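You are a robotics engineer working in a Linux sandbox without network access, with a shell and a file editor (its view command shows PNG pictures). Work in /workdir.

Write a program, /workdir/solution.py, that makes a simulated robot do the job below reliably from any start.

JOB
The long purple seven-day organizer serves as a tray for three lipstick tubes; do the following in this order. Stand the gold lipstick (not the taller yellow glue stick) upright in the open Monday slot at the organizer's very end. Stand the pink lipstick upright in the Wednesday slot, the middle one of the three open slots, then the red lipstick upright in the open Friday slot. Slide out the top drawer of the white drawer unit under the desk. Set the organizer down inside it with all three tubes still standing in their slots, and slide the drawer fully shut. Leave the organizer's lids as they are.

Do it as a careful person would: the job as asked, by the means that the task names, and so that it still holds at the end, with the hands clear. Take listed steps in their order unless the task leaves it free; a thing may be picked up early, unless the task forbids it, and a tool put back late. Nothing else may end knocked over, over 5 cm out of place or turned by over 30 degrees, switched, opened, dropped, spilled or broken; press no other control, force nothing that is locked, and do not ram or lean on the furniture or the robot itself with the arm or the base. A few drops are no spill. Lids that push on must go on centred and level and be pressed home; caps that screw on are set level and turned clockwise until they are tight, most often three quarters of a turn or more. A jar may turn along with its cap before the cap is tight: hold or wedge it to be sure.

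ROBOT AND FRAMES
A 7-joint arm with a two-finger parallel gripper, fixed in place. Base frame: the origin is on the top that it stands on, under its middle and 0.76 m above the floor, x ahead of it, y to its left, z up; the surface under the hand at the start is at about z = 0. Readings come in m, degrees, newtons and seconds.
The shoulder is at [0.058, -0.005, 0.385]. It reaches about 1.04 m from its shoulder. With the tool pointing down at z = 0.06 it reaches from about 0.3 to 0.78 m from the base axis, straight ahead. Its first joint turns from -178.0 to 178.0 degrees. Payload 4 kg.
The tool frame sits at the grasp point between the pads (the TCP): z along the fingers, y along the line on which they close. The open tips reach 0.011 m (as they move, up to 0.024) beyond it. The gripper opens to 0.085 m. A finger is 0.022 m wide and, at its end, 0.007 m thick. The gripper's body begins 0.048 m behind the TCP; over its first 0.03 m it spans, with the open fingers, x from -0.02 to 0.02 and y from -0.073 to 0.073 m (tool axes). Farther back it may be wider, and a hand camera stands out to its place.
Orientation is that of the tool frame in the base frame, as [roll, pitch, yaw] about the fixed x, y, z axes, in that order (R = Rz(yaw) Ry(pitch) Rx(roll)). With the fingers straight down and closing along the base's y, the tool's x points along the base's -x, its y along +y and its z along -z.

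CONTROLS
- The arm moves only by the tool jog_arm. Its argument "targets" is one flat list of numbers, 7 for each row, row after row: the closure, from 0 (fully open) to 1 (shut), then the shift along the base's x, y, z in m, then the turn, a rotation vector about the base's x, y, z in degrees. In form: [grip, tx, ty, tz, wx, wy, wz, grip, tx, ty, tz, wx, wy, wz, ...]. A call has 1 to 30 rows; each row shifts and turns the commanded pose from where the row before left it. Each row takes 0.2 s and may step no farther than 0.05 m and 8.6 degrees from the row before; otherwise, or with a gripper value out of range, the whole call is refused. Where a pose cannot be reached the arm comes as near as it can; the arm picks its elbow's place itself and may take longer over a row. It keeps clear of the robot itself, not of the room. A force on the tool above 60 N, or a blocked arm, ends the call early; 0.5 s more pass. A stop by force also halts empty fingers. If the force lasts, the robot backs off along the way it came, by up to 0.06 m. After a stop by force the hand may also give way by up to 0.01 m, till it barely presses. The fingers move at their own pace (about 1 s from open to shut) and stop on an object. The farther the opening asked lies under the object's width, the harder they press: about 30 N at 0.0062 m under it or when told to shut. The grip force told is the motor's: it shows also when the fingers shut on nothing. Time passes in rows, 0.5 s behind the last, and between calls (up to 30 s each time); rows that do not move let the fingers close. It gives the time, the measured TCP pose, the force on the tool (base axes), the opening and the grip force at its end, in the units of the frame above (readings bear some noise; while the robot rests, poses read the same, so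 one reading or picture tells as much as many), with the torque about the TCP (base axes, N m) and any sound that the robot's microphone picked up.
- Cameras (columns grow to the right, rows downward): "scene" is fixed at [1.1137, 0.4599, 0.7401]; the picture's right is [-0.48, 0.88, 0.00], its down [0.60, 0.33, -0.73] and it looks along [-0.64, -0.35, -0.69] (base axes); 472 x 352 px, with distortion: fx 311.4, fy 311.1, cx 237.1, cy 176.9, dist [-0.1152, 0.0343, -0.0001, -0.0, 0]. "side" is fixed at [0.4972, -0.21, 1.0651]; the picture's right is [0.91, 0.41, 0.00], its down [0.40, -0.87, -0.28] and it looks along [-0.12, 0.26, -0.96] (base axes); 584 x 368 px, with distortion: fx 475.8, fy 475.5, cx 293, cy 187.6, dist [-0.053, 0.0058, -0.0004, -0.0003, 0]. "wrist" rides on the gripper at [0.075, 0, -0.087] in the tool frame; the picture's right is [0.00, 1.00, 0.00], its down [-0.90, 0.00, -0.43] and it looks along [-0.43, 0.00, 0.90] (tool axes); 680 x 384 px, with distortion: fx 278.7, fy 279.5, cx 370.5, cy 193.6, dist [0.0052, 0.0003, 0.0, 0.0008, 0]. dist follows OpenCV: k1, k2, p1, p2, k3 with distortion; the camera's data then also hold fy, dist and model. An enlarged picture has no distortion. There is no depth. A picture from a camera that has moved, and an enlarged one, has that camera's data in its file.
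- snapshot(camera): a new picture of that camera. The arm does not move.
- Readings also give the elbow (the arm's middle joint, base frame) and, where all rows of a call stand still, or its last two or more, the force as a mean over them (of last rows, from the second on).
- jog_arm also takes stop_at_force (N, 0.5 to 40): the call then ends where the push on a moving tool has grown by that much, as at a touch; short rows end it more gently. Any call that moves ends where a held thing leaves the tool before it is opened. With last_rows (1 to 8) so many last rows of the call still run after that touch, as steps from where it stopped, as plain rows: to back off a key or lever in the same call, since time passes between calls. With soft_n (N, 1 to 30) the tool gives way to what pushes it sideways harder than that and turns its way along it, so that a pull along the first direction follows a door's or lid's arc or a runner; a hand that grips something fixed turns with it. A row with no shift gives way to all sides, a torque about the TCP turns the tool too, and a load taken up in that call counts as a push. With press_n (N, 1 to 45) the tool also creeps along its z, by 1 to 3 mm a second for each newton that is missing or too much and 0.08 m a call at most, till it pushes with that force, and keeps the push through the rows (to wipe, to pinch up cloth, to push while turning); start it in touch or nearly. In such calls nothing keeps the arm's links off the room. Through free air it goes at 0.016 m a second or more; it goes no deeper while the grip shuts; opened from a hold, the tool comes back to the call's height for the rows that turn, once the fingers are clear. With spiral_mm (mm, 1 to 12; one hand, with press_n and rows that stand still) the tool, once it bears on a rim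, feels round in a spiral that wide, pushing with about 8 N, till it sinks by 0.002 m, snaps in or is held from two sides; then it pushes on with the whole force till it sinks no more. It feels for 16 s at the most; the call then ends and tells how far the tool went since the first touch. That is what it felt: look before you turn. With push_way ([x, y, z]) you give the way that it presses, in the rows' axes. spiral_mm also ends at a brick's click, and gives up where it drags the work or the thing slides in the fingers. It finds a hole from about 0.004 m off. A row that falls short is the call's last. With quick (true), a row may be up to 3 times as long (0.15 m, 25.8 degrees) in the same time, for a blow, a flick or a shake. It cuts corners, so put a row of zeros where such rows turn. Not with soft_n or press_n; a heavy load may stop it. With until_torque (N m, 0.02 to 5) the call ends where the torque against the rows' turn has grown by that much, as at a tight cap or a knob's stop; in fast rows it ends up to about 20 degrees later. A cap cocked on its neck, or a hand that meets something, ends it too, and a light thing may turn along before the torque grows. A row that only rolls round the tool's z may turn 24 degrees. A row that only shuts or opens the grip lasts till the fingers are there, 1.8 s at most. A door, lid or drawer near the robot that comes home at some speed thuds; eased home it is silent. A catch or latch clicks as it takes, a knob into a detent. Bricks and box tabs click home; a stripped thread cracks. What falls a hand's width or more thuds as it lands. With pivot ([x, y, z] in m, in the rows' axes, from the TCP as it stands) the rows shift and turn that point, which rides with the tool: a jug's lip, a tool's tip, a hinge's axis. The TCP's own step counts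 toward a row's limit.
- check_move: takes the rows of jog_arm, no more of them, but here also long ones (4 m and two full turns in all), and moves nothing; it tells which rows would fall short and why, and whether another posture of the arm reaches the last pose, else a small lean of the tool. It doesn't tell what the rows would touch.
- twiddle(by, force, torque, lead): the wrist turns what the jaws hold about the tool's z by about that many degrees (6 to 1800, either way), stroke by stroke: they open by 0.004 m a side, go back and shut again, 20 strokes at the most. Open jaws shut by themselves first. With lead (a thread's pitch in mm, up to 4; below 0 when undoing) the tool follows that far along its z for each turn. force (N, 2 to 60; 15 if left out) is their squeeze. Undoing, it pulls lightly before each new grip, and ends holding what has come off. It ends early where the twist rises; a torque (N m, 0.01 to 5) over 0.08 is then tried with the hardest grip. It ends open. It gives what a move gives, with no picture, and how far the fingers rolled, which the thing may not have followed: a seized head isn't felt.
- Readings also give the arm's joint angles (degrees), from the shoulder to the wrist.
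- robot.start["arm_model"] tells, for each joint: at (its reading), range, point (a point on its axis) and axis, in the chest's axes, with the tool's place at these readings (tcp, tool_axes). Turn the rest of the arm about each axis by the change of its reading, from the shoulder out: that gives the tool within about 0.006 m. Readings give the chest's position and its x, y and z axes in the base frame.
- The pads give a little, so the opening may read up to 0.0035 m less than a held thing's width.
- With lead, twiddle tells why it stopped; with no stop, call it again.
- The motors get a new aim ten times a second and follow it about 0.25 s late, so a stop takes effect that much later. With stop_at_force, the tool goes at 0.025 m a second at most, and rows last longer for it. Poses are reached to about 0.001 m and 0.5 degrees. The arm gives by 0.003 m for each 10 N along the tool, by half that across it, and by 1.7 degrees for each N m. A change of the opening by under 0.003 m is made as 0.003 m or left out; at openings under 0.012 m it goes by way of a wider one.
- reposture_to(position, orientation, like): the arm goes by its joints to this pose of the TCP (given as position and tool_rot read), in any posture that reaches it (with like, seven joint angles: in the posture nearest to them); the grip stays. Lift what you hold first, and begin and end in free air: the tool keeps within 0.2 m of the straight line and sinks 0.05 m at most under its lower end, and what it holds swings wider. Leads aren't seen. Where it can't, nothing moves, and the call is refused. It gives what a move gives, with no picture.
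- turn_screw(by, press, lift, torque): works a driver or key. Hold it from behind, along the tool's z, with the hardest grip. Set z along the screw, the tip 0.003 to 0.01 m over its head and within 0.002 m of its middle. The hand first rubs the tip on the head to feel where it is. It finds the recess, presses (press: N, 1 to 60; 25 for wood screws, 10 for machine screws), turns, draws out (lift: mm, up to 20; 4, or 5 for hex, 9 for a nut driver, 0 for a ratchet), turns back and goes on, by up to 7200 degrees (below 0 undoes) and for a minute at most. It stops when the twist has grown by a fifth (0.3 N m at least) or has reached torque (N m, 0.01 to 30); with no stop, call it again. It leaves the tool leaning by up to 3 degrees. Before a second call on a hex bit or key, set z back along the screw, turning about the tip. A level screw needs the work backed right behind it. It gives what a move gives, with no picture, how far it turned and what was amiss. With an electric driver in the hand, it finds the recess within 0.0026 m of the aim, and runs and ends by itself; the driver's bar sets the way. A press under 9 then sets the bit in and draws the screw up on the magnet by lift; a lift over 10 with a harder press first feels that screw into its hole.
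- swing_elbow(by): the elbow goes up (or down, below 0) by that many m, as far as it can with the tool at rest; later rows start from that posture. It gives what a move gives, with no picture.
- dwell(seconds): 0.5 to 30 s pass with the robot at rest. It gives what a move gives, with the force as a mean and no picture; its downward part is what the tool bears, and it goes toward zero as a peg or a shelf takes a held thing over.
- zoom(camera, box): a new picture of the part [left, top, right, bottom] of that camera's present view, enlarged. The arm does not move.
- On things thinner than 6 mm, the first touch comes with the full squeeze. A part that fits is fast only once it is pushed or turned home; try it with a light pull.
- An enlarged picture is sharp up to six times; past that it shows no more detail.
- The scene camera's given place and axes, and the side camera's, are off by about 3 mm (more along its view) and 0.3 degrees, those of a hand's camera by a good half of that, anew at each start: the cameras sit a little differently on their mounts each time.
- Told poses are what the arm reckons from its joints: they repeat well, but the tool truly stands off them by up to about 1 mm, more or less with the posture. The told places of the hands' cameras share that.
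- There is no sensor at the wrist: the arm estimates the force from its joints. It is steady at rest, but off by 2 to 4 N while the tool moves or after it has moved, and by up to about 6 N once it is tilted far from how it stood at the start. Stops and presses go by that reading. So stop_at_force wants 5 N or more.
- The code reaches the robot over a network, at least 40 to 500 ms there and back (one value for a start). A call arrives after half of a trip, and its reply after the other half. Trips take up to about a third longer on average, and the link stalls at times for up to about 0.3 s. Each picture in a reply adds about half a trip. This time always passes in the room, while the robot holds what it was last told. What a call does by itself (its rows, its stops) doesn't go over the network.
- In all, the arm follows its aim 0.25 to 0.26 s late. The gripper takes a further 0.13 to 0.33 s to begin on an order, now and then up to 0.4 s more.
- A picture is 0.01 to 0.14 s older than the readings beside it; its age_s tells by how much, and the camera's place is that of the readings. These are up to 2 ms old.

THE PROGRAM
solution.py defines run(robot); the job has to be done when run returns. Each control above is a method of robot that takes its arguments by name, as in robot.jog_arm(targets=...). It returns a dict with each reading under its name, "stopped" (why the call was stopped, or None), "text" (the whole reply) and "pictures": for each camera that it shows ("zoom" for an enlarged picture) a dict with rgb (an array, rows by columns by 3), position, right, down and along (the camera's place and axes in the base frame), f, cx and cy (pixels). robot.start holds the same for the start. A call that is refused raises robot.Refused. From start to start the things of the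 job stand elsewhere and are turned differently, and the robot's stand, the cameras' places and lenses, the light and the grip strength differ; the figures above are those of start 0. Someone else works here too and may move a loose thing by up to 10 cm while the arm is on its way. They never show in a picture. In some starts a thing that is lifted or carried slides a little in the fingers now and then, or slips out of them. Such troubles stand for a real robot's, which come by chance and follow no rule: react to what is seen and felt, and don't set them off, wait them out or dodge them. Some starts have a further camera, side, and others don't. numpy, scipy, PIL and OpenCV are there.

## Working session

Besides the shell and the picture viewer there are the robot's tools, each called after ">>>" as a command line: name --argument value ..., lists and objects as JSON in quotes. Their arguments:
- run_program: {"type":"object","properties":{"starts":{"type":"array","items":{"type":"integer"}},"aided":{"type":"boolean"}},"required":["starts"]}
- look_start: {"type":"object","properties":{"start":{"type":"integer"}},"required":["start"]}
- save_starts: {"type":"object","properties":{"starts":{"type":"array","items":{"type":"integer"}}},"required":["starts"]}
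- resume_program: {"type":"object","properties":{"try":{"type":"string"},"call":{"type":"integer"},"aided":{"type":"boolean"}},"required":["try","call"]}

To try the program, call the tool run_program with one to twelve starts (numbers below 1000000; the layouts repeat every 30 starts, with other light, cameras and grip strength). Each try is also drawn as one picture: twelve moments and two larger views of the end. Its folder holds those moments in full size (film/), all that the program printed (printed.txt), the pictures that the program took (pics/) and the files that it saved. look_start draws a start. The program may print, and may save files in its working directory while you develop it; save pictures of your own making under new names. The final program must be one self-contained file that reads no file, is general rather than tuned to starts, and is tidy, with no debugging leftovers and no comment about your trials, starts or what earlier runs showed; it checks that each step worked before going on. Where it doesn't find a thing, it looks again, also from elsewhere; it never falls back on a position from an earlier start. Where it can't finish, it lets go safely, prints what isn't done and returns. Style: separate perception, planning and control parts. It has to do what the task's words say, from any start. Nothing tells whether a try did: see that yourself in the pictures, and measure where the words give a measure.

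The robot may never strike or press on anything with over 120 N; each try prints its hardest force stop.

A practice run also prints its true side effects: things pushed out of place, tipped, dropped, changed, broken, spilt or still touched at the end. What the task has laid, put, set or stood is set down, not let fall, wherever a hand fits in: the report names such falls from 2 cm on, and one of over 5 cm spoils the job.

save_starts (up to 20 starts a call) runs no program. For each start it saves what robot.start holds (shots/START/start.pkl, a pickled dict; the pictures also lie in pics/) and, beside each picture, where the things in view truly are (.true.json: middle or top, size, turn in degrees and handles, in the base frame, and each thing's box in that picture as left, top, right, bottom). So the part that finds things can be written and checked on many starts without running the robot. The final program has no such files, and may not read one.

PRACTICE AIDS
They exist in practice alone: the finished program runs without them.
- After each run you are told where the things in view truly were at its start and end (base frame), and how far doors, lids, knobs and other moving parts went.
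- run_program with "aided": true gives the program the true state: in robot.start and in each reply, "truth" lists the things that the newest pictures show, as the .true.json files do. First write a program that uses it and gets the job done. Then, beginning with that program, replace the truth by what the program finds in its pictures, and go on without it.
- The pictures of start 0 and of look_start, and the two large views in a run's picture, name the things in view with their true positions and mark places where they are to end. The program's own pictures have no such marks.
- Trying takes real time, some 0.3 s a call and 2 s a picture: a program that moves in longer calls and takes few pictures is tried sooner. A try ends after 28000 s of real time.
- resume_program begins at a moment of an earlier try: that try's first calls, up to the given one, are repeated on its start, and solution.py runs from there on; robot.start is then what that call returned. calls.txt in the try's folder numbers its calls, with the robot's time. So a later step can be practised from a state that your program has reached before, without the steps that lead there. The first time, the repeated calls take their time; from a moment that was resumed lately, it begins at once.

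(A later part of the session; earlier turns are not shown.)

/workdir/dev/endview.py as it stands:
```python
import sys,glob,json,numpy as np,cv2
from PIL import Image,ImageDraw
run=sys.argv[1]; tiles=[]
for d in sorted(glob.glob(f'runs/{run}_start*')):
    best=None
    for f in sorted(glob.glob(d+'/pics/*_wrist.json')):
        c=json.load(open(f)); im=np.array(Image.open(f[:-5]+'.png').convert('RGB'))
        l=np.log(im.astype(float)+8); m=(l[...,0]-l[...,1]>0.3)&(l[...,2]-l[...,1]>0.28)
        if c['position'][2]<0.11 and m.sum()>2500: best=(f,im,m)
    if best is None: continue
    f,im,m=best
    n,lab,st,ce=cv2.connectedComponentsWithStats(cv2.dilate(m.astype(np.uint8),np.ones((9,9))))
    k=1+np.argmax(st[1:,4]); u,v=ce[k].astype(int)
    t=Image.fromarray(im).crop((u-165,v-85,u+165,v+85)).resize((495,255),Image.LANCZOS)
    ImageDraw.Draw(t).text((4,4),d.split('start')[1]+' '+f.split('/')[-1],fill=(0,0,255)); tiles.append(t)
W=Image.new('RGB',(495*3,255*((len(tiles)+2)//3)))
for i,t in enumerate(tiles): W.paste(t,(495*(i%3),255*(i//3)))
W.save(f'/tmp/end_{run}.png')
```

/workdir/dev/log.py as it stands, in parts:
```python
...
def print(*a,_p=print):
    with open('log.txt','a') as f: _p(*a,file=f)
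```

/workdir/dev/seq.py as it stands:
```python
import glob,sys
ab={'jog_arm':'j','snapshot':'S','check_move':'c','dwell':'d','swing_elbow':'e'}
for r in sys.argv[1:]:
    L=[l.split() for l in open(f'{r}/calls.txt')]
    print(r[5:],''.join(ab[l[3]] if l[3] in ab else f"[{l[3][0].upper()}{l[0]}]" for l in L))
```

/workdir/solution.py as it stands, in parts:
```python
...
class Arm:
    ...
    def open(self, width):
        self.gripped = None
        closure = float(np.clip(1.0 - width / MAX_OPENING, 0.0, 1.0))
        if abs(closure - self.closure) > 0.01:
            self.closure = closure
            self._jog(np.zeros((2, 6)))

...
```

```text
truly, at the start (base frame, m): lipstick middle [0.347, 0.276, 0.033], turned 45.0 degrees; pill organizer Monday cell top [0.294, 0.41, 0.004], turned 53.0 degrees; lipstick middle [0.467, 0.382, 0.033], turned 45.0 degrees; pill organizer Wednesday cell top [0.331, 0.46, 0.004], turned 53.0 degrees; lipstick middle [0.269, 0.325, 0.033], turned 45.0 degrees; pill organizer Friday cell top [0.369, 0.509, 0.004], turned 53.0 degrees; desk top drawer middle [0.598, 0.413, -0.171], slid to 0.0 (shut 0.0, open 0.447); pill organizer middle [0.35, 0.484, 0.01], turned 53.0 degrees; lipstick cap middle [0.347, 0.276, 0.052], turned 45.0 degrees; lipstick cap middle [0.269, 0.325, 0.052], turned 45.0 degrees; badge press lever middle [0.415, 0.122, 0.117], turned to -0.0 degrees (shut 0.0, open 21.0); pill organizer monday lid middle [0.267, 0.431, 0.039], turned to 125.0 degrees (shut 0.0, open 125.0); lipstick cap middle [0.467, 0.382, 0.052], turned 45.0 degrees; pill organizer tuesday lid middle [0.315, 0.433, 0.022], turned to -0.0 degrees (shut 0.0, open 125.0); seal embosser lever middle [0.494, 0.256, 0.046], turned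 to -0.0 degrees (shut 0.0, open 7.0); pill organizer wednesday lid middle [0.304, 0.48, 0.039], turned to 125.0 degrees (shut 0.0, open 125.0)
truly, at the end (base frame, m): desk top drawer middle [0.598, 0.413, -0.171], slid to 0.0 (shut 0.0, open 0.447); pill organizer middle [0.457, 0.412, -0.196], turned 45.0 degrees; pill organizer wednesday lid middle [0.411, 0.415, -0.167], turned to 125.0 degrees (shut 0.0, open 125.0); pill organizer monday lid middle [0.367, 0.371, -0.167], turned to 125.0 degrees (shut 0.0, open 125.0); pill organizer friday lid middle [0.455, 0.458, -0.167], turned to 125.0 degrees (shut 0.0, open 125.0); lipstick cap middle [0.436, 0.393, -0.151], turned -37.0 degrees; lipstick cap middle [0.391, 0.348, -0.151], turned 127.0 degrees; lipstick cap middle [0.479, 0.435, -0.151], turned -8.0 degrees; eraser middle [0.573, 0.587, 0.006], turned -105.0 degrees; crumpled paper middle [0.561, 0.668, 0.023], turned 85.0 degrees; pill organizer tuesday lid middle [0.415, 0.366, -0.184], turned to -0.0 degrees (shut 0.0, open 125.0); pill organizer thursday lid middle [0.459, 0.41, -0.184], turned to -0.0 degrees (shut 0.0, open 125.0); pill organizer saturday lid middle [0.503, 0.454, -0.184], turned to -0.0 degrees (shut 0.0, open 125.0); pill organizer sunday lid middle [0.525, 0.476, -0.184], turned to -0.0 degrees (shut 0.0, open 125.0); blank coaster middle [0.573, 0.375, 0.003], turned 45.0 degrees; seal embosser lever middle [0.494, 0.256, 0.046], turned to -0.0 degrees (shut 0.0, open 7.0)
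truly, parts that move: desk top drawer slides from 0 (shut) to 447 (open) mm: 0 at the start, 0 to 299.7 on the way, 0 at the end; badge press lever turns from 0 (shut) to 21 (open) degrees: -0 at the start, -0 to -0 on the way, -0 at the end; pill organizer monday lid turns from 0 (shut) to 125 (open) degrees: 125 at the start, 125 to 125 on the way, 125 at the end; pill organizer tuesday lid turns from 0 (shut) to 125 (open) degrees: -0 at the start, -0 to -0 on the way, -0 at the end; seal embosser lever turns from 0 (shut) to 7 (open) degrees: -0 at the start, -0 to -0 on the way, -0 at the end; pill organizer wednesday lid turns from 0 (shut) to 125 (open) degrees: 125 at the start, 125 to 125 on the way, 125 at the end; pill organizer friday lid turns from 0 (shut) to 125 (open) degrees: 125 at the start, 125 to 125 on the way, 125 at the end; pill organizer thursday lid turns from 0 (shut) to 125 (open) degrees: -0 at the start, -0 to 1.5 on the way, -0 at the end
The job is done.

start 2719: the program ran to its end; ended at 442 s after 204 calls; force stops 0; side effects: none; picture: runs/082_start2719/film.png
truly, at the start (base frame, m): lipstick middle [0.49, -0.05, 0.033], turned 0.0 degrees; pill organizer Monday cell top [0.533, 0.004, 0.004], turned 16.0 degrees; lipstick middle [0.65, -0.06, 0.033], turned 0.0 degrees; pill organizer Wednesday cell top [0.592, 0.021, 0.004], turned 16.0 degrees; lipstick middle [0.47, 0.04, 0.033], turned 0.0 degrees; pill organizer Friday cell top [0.652, 0.039, 0.004], turned 16.0 degrees; desk top drawer middle [0.765, -0.13, -0.171], slid to 0.0 (shut 0.0, open 0.447); pill organizer middle [0.622, 0.03, 0.01], turned 16.0 degrees; badge press lever middle [0.43, -0.207, 0.117], turned to -0.0 degrees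 (shut 0.0, open 21.0); badge press middle [0.43, -0.25, 0.07], turned 180.0 degrees; jewelry cleaner lid middle [0.409, -0.48, 0.094], turned to -0.0 degrees (shut 0.0, open 105.0); jewelry cleaner start button middle [0.375, -0.406, 0.042], slid to -0.0 (shut 0.0, open 0.002); silver ring middle [0.47, -0.365, 0.004], turned -180.0 degrees; seal embosser lever middle [0.58, -0.168, 0.046], turned to -0.0 degrees (shut 0.0, open 7.0); badge blank middle [0.33, -0.29, 0.005], turned 155.0 degrees; seal embosser middle [0.58, -0.19, 0.02], turned 180.0 degrees
truly, at the end (base frame, m): desk top drawer middle [0.765, -0.13, -0.171], slid to 0.0 (shut 0.0, open 0.447); pill organizer middle [0.668, -0.032, -0.196], turned 0.0 degrees; pill organizer wednesday lid middle [0.637, 0.002, -0.167], turned to 125.0 degrees (shut 0.0, open 125.0); pill organizer monday lid middle [0.575, 0.002, -0.167], turned to 125.0 degrees (shut 0.0, open 125.0); pill organizer friday lid middle [0.699, 0.002, -0.167], turned to 125.0 degrees (shut 0.0, open 125.0); lipstick cap middle [0.64, -0.032, -0.151], turned -75.0 degrees; lipstick cap middle [0.577, -0.032, -0.151], turned -91.0 degrees; lipstick cap middle [0.7, -0.032, -0.151], turned -91.0 degrees; eraser middle [0.87, 0.01, 0.006], turned -150.0 degrees; crumpled paper middle [0.919, 0.076, 0.023], turned 40.0 degrees; pill organizer tuesday lid middle [0.606, -0.035, -0.184], turned to -0.0 degrees (shut 0.0, open 125.0); pill organizer thursday lid middle [0.668, -0.035, -0.184], turned to -0.0 degrees (shut 0.0, open 125.0); pill organizer saturday lid middle [0.73, -0.035, -0.184], turned to -0.0 degrees (shut 0.0, open 125.0); pill organizer sunday lid middle [0.761, -0.035, -0.184], turned to -0.0 degrees (shut 0.0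, open 125.0); blank coaster middle [0.72, -0.14, 0.003], turned 0.0 degrees; seal embosser lever middle [0.58, -0.168, 0.046], turned to -0.0 degrees (shut 0.0, open 7.0)
truly, parts that move: desk top drawer slides from 0 (shut) to 447 (open) mm: 0 at the start, 0 to 300.2 on the way, 0 at the end; badge press lever turns from 0 (shut) to 21 (open) degrees: -0 at the start, -0 to -0 on the way, -0 at the end; jewelry cleaner lid turns from 0 (shut) to 105 (open) degrees: -0 at the start, -0 to -0 on the way, -0 at the end; jewelry cleaner start button slides from 0 (shut) to 2 (open) mm: -0 at the start, -0 to -0 on the way, -0 at the end; seal embosser lever turns from 0 (shut) to 7 (open) degrees: -0 at the start, -0 to -0 on the way, -0 at the end; pill organizer wednesday lid turns from 0 (shut) to 125 (open) degrees: 125 at the start, 125 to 125 on the way, 125 at the end; pill organizer monday lid turns from 0 (shut) to 125 (open) degrees: 125 at the start, 125 to 125 on the way, 125 at the end; pill organizer friday lid turns from 0 (shut) to 125 (open) degrees: 125 at the start, 125 to 125 on the way, 125 at the end
The job is done.

start 2721: the program ran to its end; ended at 383 s after 213 calls; force stops 0; side effects: none; picture: runs/082_start2721/film.png
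truly, at the start (base frame, m): lipstick middle [0.311, 0.24, 0.033], turned 45.0 degrees; pill organizer Monday cell top [0.484, 0.487, 0.004], turned -168.0 degrees; lipstick middle [0.431, 0.346, 0.033], turned 45.0 degrees; pill organizer Wednesday cell top [0.423, 0.473, 0.004], turned -168.0 degrees; lipstick middle [0.233, 0.29, 0.033], turned 45.0 degrees; pill organizer Friday cell top [0.363, 0.46, 0.004], turned -168.0 degrees; desk top drawer middle [0.562, 0.378, -0.171], slid to 0.0 (shut 0.0, open 0.447); pill organizer middle [0.393, 0.467, 0.01], turned -168.0 degrees; lipstick cap middle [0.431, 0.346, 0.052], turned 45.0 degrees; pill organizer friday lid middle [0.37, 0.427, 0.039], turned to 125.0 degrees (shut 0.0, open 125.0); pill organizer wednesday lid middle [0.431, 0.44, 0.039], turned to 125.0 degrees (shut 0.0, open 125.0); lipstick cap middle [0.311, 0.24, 0.052], turned 45.0 degrees; pill organizer saturday lid middle [0.332, 0.456, 0.022], turned to -0.0 degrees (shut 0.0, open 125.0); lipstick cap middle [0.233, 0.29, 0.052], turned 45.0 degrees; pill organizer sunday lid middle [0.302, 0.449, 0.022], turned to -0.0 degrees (shut 0.0, open 125.0); pill organizer thursday lid middle [0.393, 0.47, 0.022], turned to -0.0 degrees (shut 0.0, open 125.0)
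truly, at the end (base frame, m): lipstick middle [0.487, 0.443, -0.169], turned 152.0 degrees; lipstick middle [0.444, 0.4, -0.169], turned 138.0 degrees; lipstick middle [0.4, 0.357, -0.169], turned 138.0 degrees; desk top drawer middle [0.562, 0.378, -0.171], slid to 0.0 (shut 0.0, open 0.447); pill organizer middle [0.422, 0.378, -0.196], turned -135.0 degrees; lipstick cap middle [0.4, 0.357, -0.151], turned 138.0 degrees; lipstick cap middle [0.444, 0.4, -0.151], turned 138.0 degrees; eraser middle [0.537, 0.552, 0.006], turned -105.0 degrees; pill organizer saturday lid middle [0.376, 0.336, -0.184], turned to -0.0 degrees (shut 0.0, open 125.0); crumpled paper middle [0.525, 0.633, 0.023], turned 85.0 degrees; pill organizer thursday lid middle [0.42, 0.38, -0.184], turned to -0.0 degrees (shut 0.0, open 125.0); pill organizer sunday lid middle [0.354, 0.314, -0.184], turned to -0.0 degrees (shut 0.0, open 125.0); lipstick cap middle [0.487, 0.443, -0.151], turned 152.0 degrees; pill organizer tuesday lid middle [0.463, 0.424, -0.184], turned to -0.0 degrees (shut 0.0, open 125.0); pill organizer friday lid middle [0.424, 0.332, -0.167], turned to 125.0 degrees (shut 0.0, open 125.0); pill organizer wednesday lid middle [0.468, 0.376, -0.167], turned to 125.0 degrees (shut 0.0, open 125.0)
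truly, parts that move: desk top drawer slides from 0 (shut) to 447 (open) mm: 0 at the start, 0 to 299.8 on the way, 0 at the end; pill organizer friday lid turns from 0 (shut) to 125 (open) degrees: 125 at the start, 125 to 125 on the way, 125 at the end; pill organizer wednesday lid turns from 0 (shut) to 125 (open) degrees: 125 at the start, 125 to 125 on the way, 125 at the end; pill organizer saturday lid turns from 0 (shut) to 125 (open) degrees: -0 at the start, -0 to -0 on the way, -0 at the end; pill organizer sunday lid turns from 0 (shut) to 125 (open) degrees: -0 at the start, -0 to -0 on the way, -0 at the end; pill organizer thursday lid turns from 0 (shut) to 125 (open) degrees: -0 at the start, -0 to -0 on the way, -0 at the end; seal embosser lever turns from 0 (shut) to 7 (open) degrees: -0 at the start, -0 to -0 on the way, -0 at the end; badge press lever turns from 0 (shut) to 21 (open) degrees: -0 at the start, -0 to -0 on the way, -0 at the end
The job is done.

start 2724: the program ran to its end; ended at 496 s after 252 calls; force stops 0; side effects: none; picture: runs/082_start2724/film.png
truly, at the start (base frame, m): lipstick middle [0.39, -0.05, 0.033], turned 0.0 degrees; pill organizer Monday cell top [0.612, 0.044, 0.004], turned 162.0 degrees; lipstick middle [0.55, -0.06, 0.033], turned 0.0 degrees; pill organizer Wednesday cell top [0.553, 0.063, 0.004], turned 162.0 degrees; lipstick middle [0.37, 0.04, 0.033], turned 0.0 degrees; pill organizer Friday cell top [0.495, 0.083, 0.004], turned 162.0 degrees; desk top drawer middle [0.665, -0.13, -0.171], slid to 0.0 (shut 0.0, open 0.447); pill organizer middle [0.524, 0.073, 0.01], turned 162.0 degrees; pill organizer wednesday lid middle [0.543, 0.031, 0.039], turned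 to 125.0 degrees (shut 0.0, open 125.0); pill organizer friday lid middle [0.484, 0.05, 0.039], turned to 125.0 degrees (shut 0.0, open 125.0); lipstick cap middle [0.55, -0.06, 0.052], turned 0.0 degrees; pill organizer monday lid middle [0.602, 0.012, 0.039], turned to 125.0 degrees (shut 0.0, open 125.0); pill organizer thursday lid middle [0.525, 0.076, 0.022], turned to -0.0 degrees (shut 0.0, open 125.0); pill organizer tuesday lid middle [0.584, 0.057, 0.022], turned to -0.0 degrees (shut 0.0, open 125.0); pill organizer saturday lid middle [0.466, 0.095, 0.022], turned to -0.0 degrees (shut 0.0, open 125.0); lipstick cap middle [0.37, 0.04, 0.052], turned 0.0 degrees
truly, at the end (base frame, m): lipstick middle [0.594, -0.031, -0.169], turned 93.0 degrees; desk top drawer middle [0.665, -0.13, -0.171], slid to 0.0 (shut 0.0, open 0.447); pill organizer middle [0.563, -0.03, -0.196], turned 179.0 degrees; lipstick cap middle [0.533, -0.029, -0.151], turned 93.0 degrees; lipstick cap middle [0.594, -0.031, -0.151], turned 93.0 degrees; eraser middle [0.77, 0.01, 0.006], turned -150.0 degrees; crumpled paper middle [0.819, 0.076, 0.023], turned 40.0 degrees; pill organizer saturday lid middle [0.501, -0.026, -0.184], turned to -0.0 degrees (shut 0.0, open 125.0); pill organizer thursday lid middle [0.563, -0.027, -0.184], turned to 0.0 degrees (shut 0.0, open 125.0); pill organizer sunday lid middle [0.47, -0.026, -0.184], turned to -0.0 degrees (shut 0.0, open 125.0); pill organizer tuesday lid middle [0.625, -0.028, -0.184], turned to -0.0 degrees (shut 0.0, open 125.0); pill organizer friday lid middle [0.532, -0.064, -0.167], turned to 125.0 degrees (shut 0.0, open 125.0); pill organizer wednesday lid middle [0.594, -0.064, -0.167], turned to 125.0 degrees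 (shut 0.0, open 125.0); pill organizer monday lid middle [0.656, -0.065, -0.167], turned to 125.0 degrees (shut 0.0, open 125.0); blank coaster middle [0.62, -0.14, 0.003], turned 0.0 degrees; seal embosser lever middle [0.48, -0.168, 0.046], turned to -0.0 degrees (shut 0.0, open 7.0)
truly, parts that move: desk top drawer slides from 0 (shut) to 447 (open) mm: 0 at the start, 0 to 302.8 on the way, 0 at the end; pill organizer wednesday lid turns from 0 (shut) to 125 (open) degrees: 125 at the start, 125 to 125 on the way, 125 at the end; pill organizer friday lid turns from 0 (shut) to 125 (open) degrees: 125 at the start, 125 to 125 on the way, 125 at the end; pill organizer monday lid turns from 0 (shut) to 125 (open) degrees: 125 at the start, 125 to 125 on the way, 125 at the end; pill organizer thursday lid turns from 0 (shut) to 125 (open) degrees: -0 at the start, -0 to 6.5 on the way, 0 at the end; pill organizer tuesday lid turns from 0 (shut) to 125 (open) degrees: -0 at the start, -0 to -0 on the way, -0 at the end; pill organizer saturday lid turns from 0 (shut) to 125 (open) degrees: -0 at the start, -0 to -0 on the way, -0 at the end; pill organizer sunday lid turns from 0 (shut) to 125 (open) degrees: -0 at the start, -0 to -0 on the way, -0 at the end
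Trouble: the fingers have lost what they held
The job is done.

start 2726: the program ran to its end; ended at 375 s after 204 calls; force stops 0; side effects: none; picture: runs/082_start2726/film.png
truly, at the start (base frame, m): lipstick middle [0.44, -0.05, 0.033], turned 0.0 degrees; pill organizer Monday cell top [0.534, 0.115, 0.004], turned -30.0 degrees; lipstick middle [0.6, -0.06, 0.033], turned 0.0 degrees; pill organizer Wednesday cell top [0.587, 0.084, 0.004], turned -30.0 degrees; lipstick middle [0.42, 0.04, 0.033], turned 0.0 degrees; pill organizer Friday cell top [0.641, 0.052, 0.004], turned -30.0 degrees; desk top drawer middle [0.715, -0.13, -0.171], slid to 0.0 (shut 0.0, open 0.447); pill organizer middle [0.614, 0.068, 0.01], turned -30.0 degrees; lipstick cap middle [0.42, 0.04, 0.052], turned 0.0 degrees; pill organizer monday lid middle [0.551, 0.144, 0.039], turned to 125.0 degrees (shut 0.0, open 125.0); pill organizer tuesday lid middle [0.559, 0.097, 0.022], turned to -0.0 degrees (shut 0.0, open 125.0)
truly, at the end (base frame, m): desk top drawer middle [0.715, -0.13, -0.171], slid to 0.0 (shut 0.0, open 0.447); pill organizer middle [0.616, -0.031, -0.196], turned 0.0 degrees; pill organizer wednesday lid middle [0.585, 0.003, -0.167], turned to 125.0 degrees (shut 0.0, open 125.0); pill organizer monday lid middle [0.523, 0.003, -0.167], turned to 125.0 degrees (shut 0.0, open 125.0); pill organizer friday lid middle [0.647, 0.003, -0.167], turned to 125.0 degrees (shut 0.0, open 125.0); lipstick cap middle [0.585, -0.03, -0.151], turned 90.0 degrees; lipstick cap middle [0.523, -0.03, -0.151], turned 75.0 degrees; lipstick cap middle [0.65, -0.03, -0.151], turned 90.0 degrees; eraser middle [0.82, 0.01, 0.006], turned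 -150.0 degrees; crumpled paper middle [0.869, 0.076, 0.023], turned 40.0 degrees; pill organizer tuesday lid middle [0.554, -0.034, -0.184], turned to -0.0 degrees (shut 0.0, open 125.0); pill organizer thursday lid middle [0.616, -0.034, -0.184], turned to -0.0 degrees (shut 0.0, open 125.0); pill organizer saturday lid middle [0.678, -0.033, -0.184], turned to -0.0 degrees (shut 0.0, open 125.0); pill organizer sunday lid middle [0.709, -0.033, -0.184], turned to -0.0 degrees (shut 0.0, open 125.0); blank coaster middle [0.67, -0.14, 0.003], turned 0.0 degrees; seal embosser lever middle [0.53, -0.168, 0.046], turned to -0.0 degrees (shut 0.0, open 7.0)
truly, parts that move: desk top drawer slides from 0 (shut) to 447 (open) mm: 0 at the start, 0 to 299.3 on the way, 0 at the end; pill organizer monday lid turns from 0 (shut) to 125 (open) degrees: 125 at the start, 125 to 125 on the way, 125 at the end; pill organizer tuesday lid turns from 0 (shut) to 125 (open) degrees: -0 at the start, -0 to -0 on the way, -0 at the end; pill organizer wednesday lid turns from 0 (shut) to 125 (open) degrees: 125 at the start, 125 to 125 on the way, 125 at the end; pill organizer friday lid turns from 0 (shut) to 125 (open) degrees: 125 at the start, 125 to 125 on the way, 125 at the end; pill organizer thursday lid turns from 0 (shut) to 125 (open) degrees: -0 at the start, -0 to -0 on the way, -0 at the end; badge press lever turns from 0 (shut) to 21 (open) degrees: -0 at the start, -0 to -0 on the way, -0 at the end; seal embosser lever turns from 0 (shut) to 7 (open) degrees: -0 at the start, -0 to -0 on the way, -0 at the end
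The job is done.

start 2729: the program ran to its end; ended at 407 s after 205 calls; force stops 0; side effects: none; picture: runs/082_start2729/film.png
truly, at the start (base frame, m): lipstick middle [0.44, -0.05, 0.033], turned 0.0 degrees; pill organizer Monday cell top [0.574, -0.007, 0.004], turned 14.0 degrees; lipstick middle [0.6, -0.06, 0.033], turned 0.0 degrees; pill organizer Wednesday cell top [0.634, 0.008, 0.004], turned 14.0 degrees; lipstick middle [0.42, 0.04, 0.033], turned 0.0 degrees; pill organizer Friday cell top [0.694, 0.024, 0.004], turned 14.0 degrees; desk top drawer middle [0.715, -0.13, -0.171], slid to 0.0 (shut 0.0, open 0.447); pill organizer middle [0.664, 0.016, 0.01], turned 14.0 degrees; lipstick cap middle [0.42, 0.04, 0.052], turned 0.0 degrees
truly, at the end (base frame, m): lipstick middle [0.524, -0.034, -0.169], turned -89.0 degrees; desk top drawer middle [0.715, -0.13, -0.171], slid to 0.0 (shut 0.0, open 0.447); pill organizer middle [0.615, -0.032, -0.196], turned 1.0 degrees; pill organizer wednesday lid middle [0.584, 0.002, -0.167], turned to 125.0 degrees (shut 0.0, open 125.0); pill organizer monday lid middle [0.522, 0.001, -0.167], turned to 125.0 degrees (shut 0.0, open 125.0); pill organizer friday lid middle [0.646, 0.002, -0.167], turned to 125.0 degrees (shut 0.0, open 125.0); lipstick cap middle [0.585, -0.032, -0.151], turned -59.0 degrees; lipstick cap middle [0.524, -0.034, -0.151], turned -89.0 degrees; lipstick cap middle [0.643, -0.03, -0.151], turned 91.0 degrees; eraser middle [0.82, 0.01, 0.006], turned -150.0 degrees; crumpled paper middle [0.869, 0.076, 0.023], turned 40.0 degrees; pill organizer tuesday lid middle [0.553, -0.036, -0.184], turned to -0.0 degrees (shut 0.0, open 125.0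); pill organizer thursday lid middle [0.615, -0.035, -0.184], turned to -0.0 degrees (shut 0.0, open 125.0); pill organizer saturday lid middle [0.677, -0.034, -0.184], turned to -0.0 degrees (shut 0.0, open 125.0); pill organizer sunday lid middle [0.708, -0.034, -0.184], turned to -0.0 degrees (shut 0.0, open 125.0); blank coaster middle [0.67, -0.14, 0.003], turned 0.0 degrees
truly, parts that move: desk top drawer slides from 0 (shut) to 447 (open) mm: 0 at the start, 0 to 301 on the way, 0 at the end; pill organizer wednesday lid turns from 0 (shut) to 125 (open) degrees: 125 at the start, 125 to 125 on the way, 125 at the end; pill organizer monday lid turns from 0 (shut) to 125 (open) degrees: 125 at the start, 125 to 125 on the way, 125 at the end; pill organizer friday lid turns from 0 (shut) to 125 (open) degrees: 125 at the start, 125 to 125 on the way, 125 at the end; pill organizer tuesday lid turns from 0 (shut) to 125 (open) degrees: -0 at the start, -0 to -0 on the way, -0 at the end; pill organizer thursday lid turns from 0 (shut) to 125 (open) degrees: -0 at the start, -0 to 1 on the way, -0 at the end; seal embosser lever turns from 0 (shut) to 7 (open) degrees: -0 at the start, -0 to -0 on the way, -0 at the end; badge press lever turns from 0 (shut) to 21 (open) degrees: -0 at the start, -0 to -0 on the way, -0 at the end
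The job is done.
```

```bash
cd /workdir && python3 dev/endview.py 082; for s in 2706 2700 2703 2717 2721 2724; do echo -n "$s: "; python3 dev/seq.py runs/082_start$s | cut -c1-420; done; md5sum solution.py old/solution_082.py
```

```text
2706: 082_start2706 Sjjj[R5]jjjSjSjSSScjjScjScjjjSjjjjScjjSjSjjSjjjSjcjjScjjjSjjjjScjjSjSjjSjjjSjcjjScjjjSjjjjScjjSjSjjSjjjSjcjjSjjSjjSjjjjjjjjjjjjjjSjjjjjjjjjjjjjjSjSjjjj[R149]cjjSjcjjSjjjjSjjSjjjcjjSjjjjjjjjjjjjjjSjjjjjjjjjjjjjjjS
2700: 082_start2700 Sjjj[R5]jjjSjSjSSScjjScjScjjjjSjjjjScjjjSjSjjSjjjSjcjjScjjjSjjjjScjjSjSjjSjjjSjcjjScjjjSjjjjScjjjSjSjjSjjjSjcjjSjjSjjSjjjjjjjjjjjjjjSjjjjjjjjjjjjjjSjSjjjj[R152]cjjSjcjjSjjjjSjjSjjjcjjScjjSjjjjjjjjjjjjjjjcjjSjjjjjjjjjjjjjjSjjjjjjjjjjjjjjjS
2703: 082_start2703 Sjjj[R5]jjjSjSjSSScjjScjScjjjSjjjjScjjSjSjjSjjjSjcjjScjjjSjjjjScjjSjSjjSjjjSjcjjScjjjSjjjjScjjjSjSjjSjcjjSjSjjSjjjSjcjjSjjSjjSjjjjjjjjjjjjjjSjjjjjjjjjjjjjjSjSjjjj[R160]cjjSjcjjSjjjjSjjSjjjcjjSjjjjjjjjjjjjjjSjjjjjjjjjjjjjjjS
2717: 082_start2717 Sjjj[R5]jjjSjSjSSScjjScjScjjjSjjjjScjjSjjjjjSjjjjj[R48]cjjjSjjjjScjjSjSjjSjjjSjcjjScjjjSjjjjScjjSjSjjSjjjSjcjjScjjjSjjjjScjjjSjSjjSjjjSjcjjSjjSjjSjjjjjjjjjjjjjjSjjjjjjjjjjjjjjSjSjjjj[R176]cjjSjcjjSjjjjSjjSjjjcjjSjjjjjjjjjjjjjjSjjjjjjjjjjjjjjjS
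2721: 082_start2721 Sjjj[R5]jjjSjSjSSScjjScjScjjjSjjjjScjjSjSjjSjjjSjcjjScjjjSjjjjScjjSjSjjSjjjSjcjjScjjS[Z83]cjS[Z87]cjjjSjjjjScjjSjSjjSjjjSjcjjSjjSjjSjjjjjjjjjjjjjjSjjjjjjjjjjjjjjSjSjjjj[R158]cjjSjcjjSjjjjSjjSjjjcjjSjjjjjjjjjjjjjjSjjjjjjjjjjjjjjjS
2724: 082_start2724 Sjjj[R5]jjjSjSjSSScjjScjScjjjSjjjjScjjSjSjjSjjjSjcjjScjjjSjjjjScjjSjSjjSjjjSjcjjScjjjSjjjjScjjSjSjjSjjjSjcjjSjjSjjSjjjjjjjjjjjjjjSjjjjjjjjjjjdjjjSjjjj[R148]cjjSjjjjjjjjjjjjjSjSjjjj[R173]cjjSjcjjSjjjjSjjSjjjcjjScjjSjjjjjjjjjjjjjjjjcjjSjjjjjjjjjjjjjjSjjjjjjjjjjjjjjjS
90667c857b64470eab0ae96c13b69566  solution.py
90667c857b64470eab0ae96c13b69566  old/solution_082.py
```

View /tmp/end_082.png

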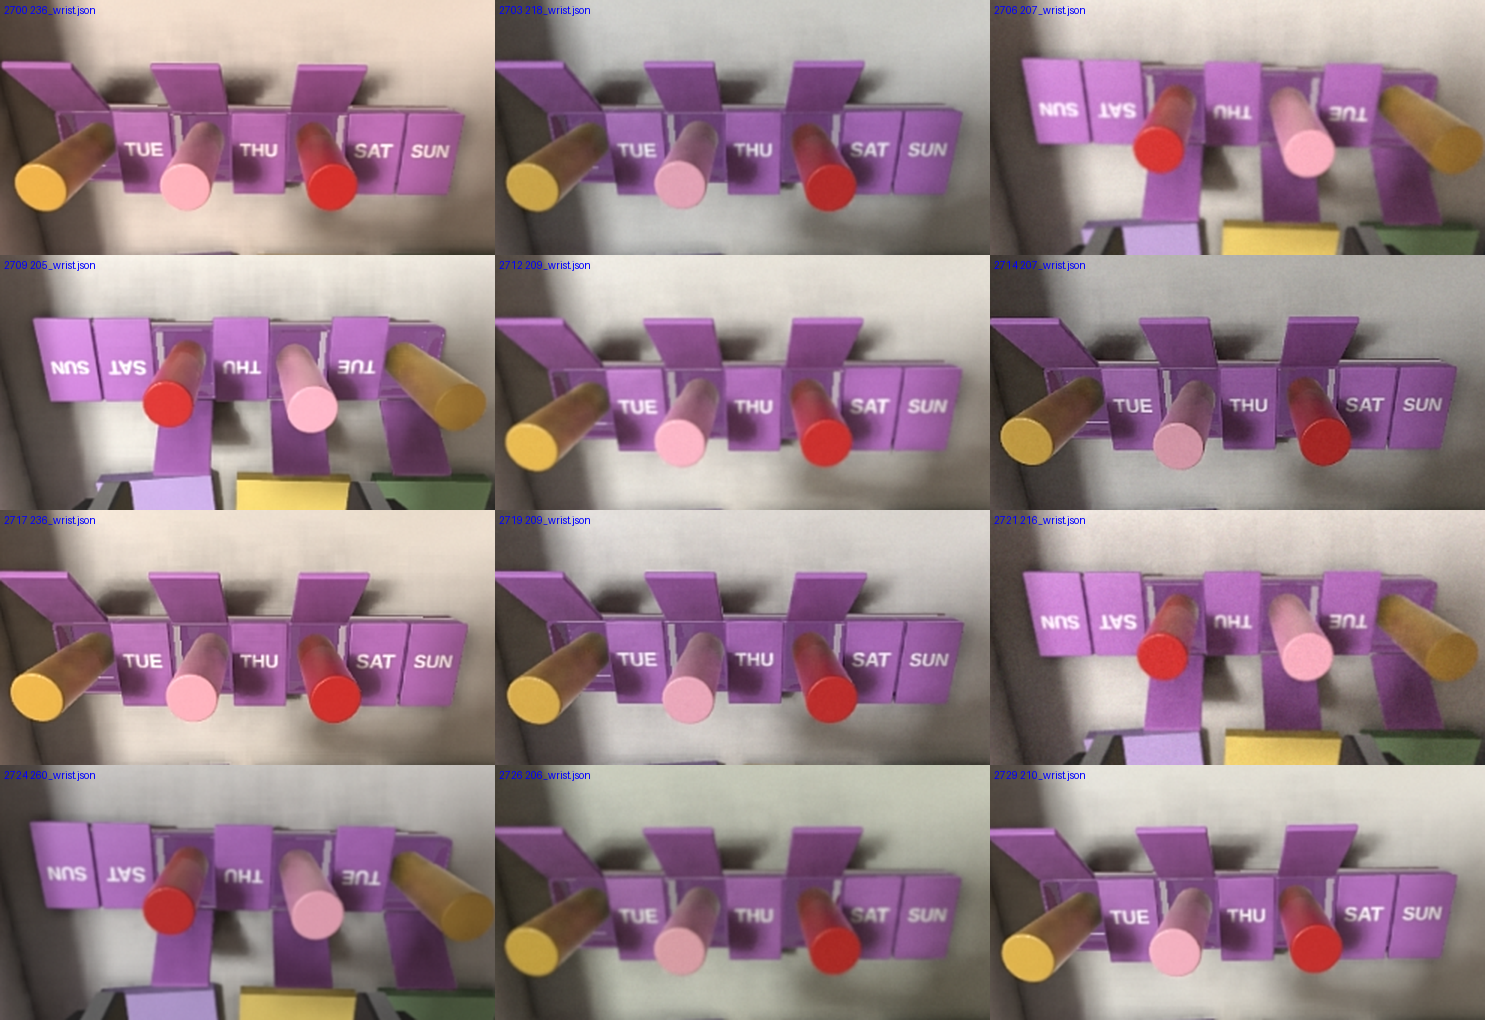

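```bash
cd /workdir && md5sum solution.py old/solution_082.py && wc -l solution.py && python -c "import ast;t=ast.parse(open('solution.py').read());print([n.name for n in t.body if isinstance(n,ast.FunctionDef)][-5:])" && grep -nE "truth|pickle|open\(|imwrite|np\.save|np\.load|debug" solution.py; grep -nE "^(import|from) " solution.py; ls
```

```text
90667c857b64470eab0ae96c13b69566  solution.py
90667c857b64470eab0ae96c13b69566  old/solution_082.py
1870 solution.py
['handle_grip', 'rim_grip', 'drawer_spots', 'rows_through', 'run']
1282:    def open(self, width):
1291:        self.open(width - squeeze)
1405:            self.arm.open(0.02)
1489:            self.arm.open(openings[tool])
1523:        arm.open(RELEASE_OPENING)
1604:        self.arm.open(MAX_OPENING)
1631:        arm.open(width + 0.02)
1649:            arm.open(width + 0.02)
1697:        arm.open(TRAY_OPENING)
1713:        self.arm.open(TRAY_OPENING)
1742:        arm.open(TRAY_OPENING)
1831:        arm.open(opening)
3:import itertools
5:import cv2
6:import numpy as np
7:from scipy import ndimage
8:from scipy.optimize import least_squares
9:from scipy.spatial import cKDTree
10:from scipy.spatial.transform import Rotation
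__pycache__
build.sh
dev
mont.py
old
parts
pics
runs
shots
solution.py
start0
tab.py
```

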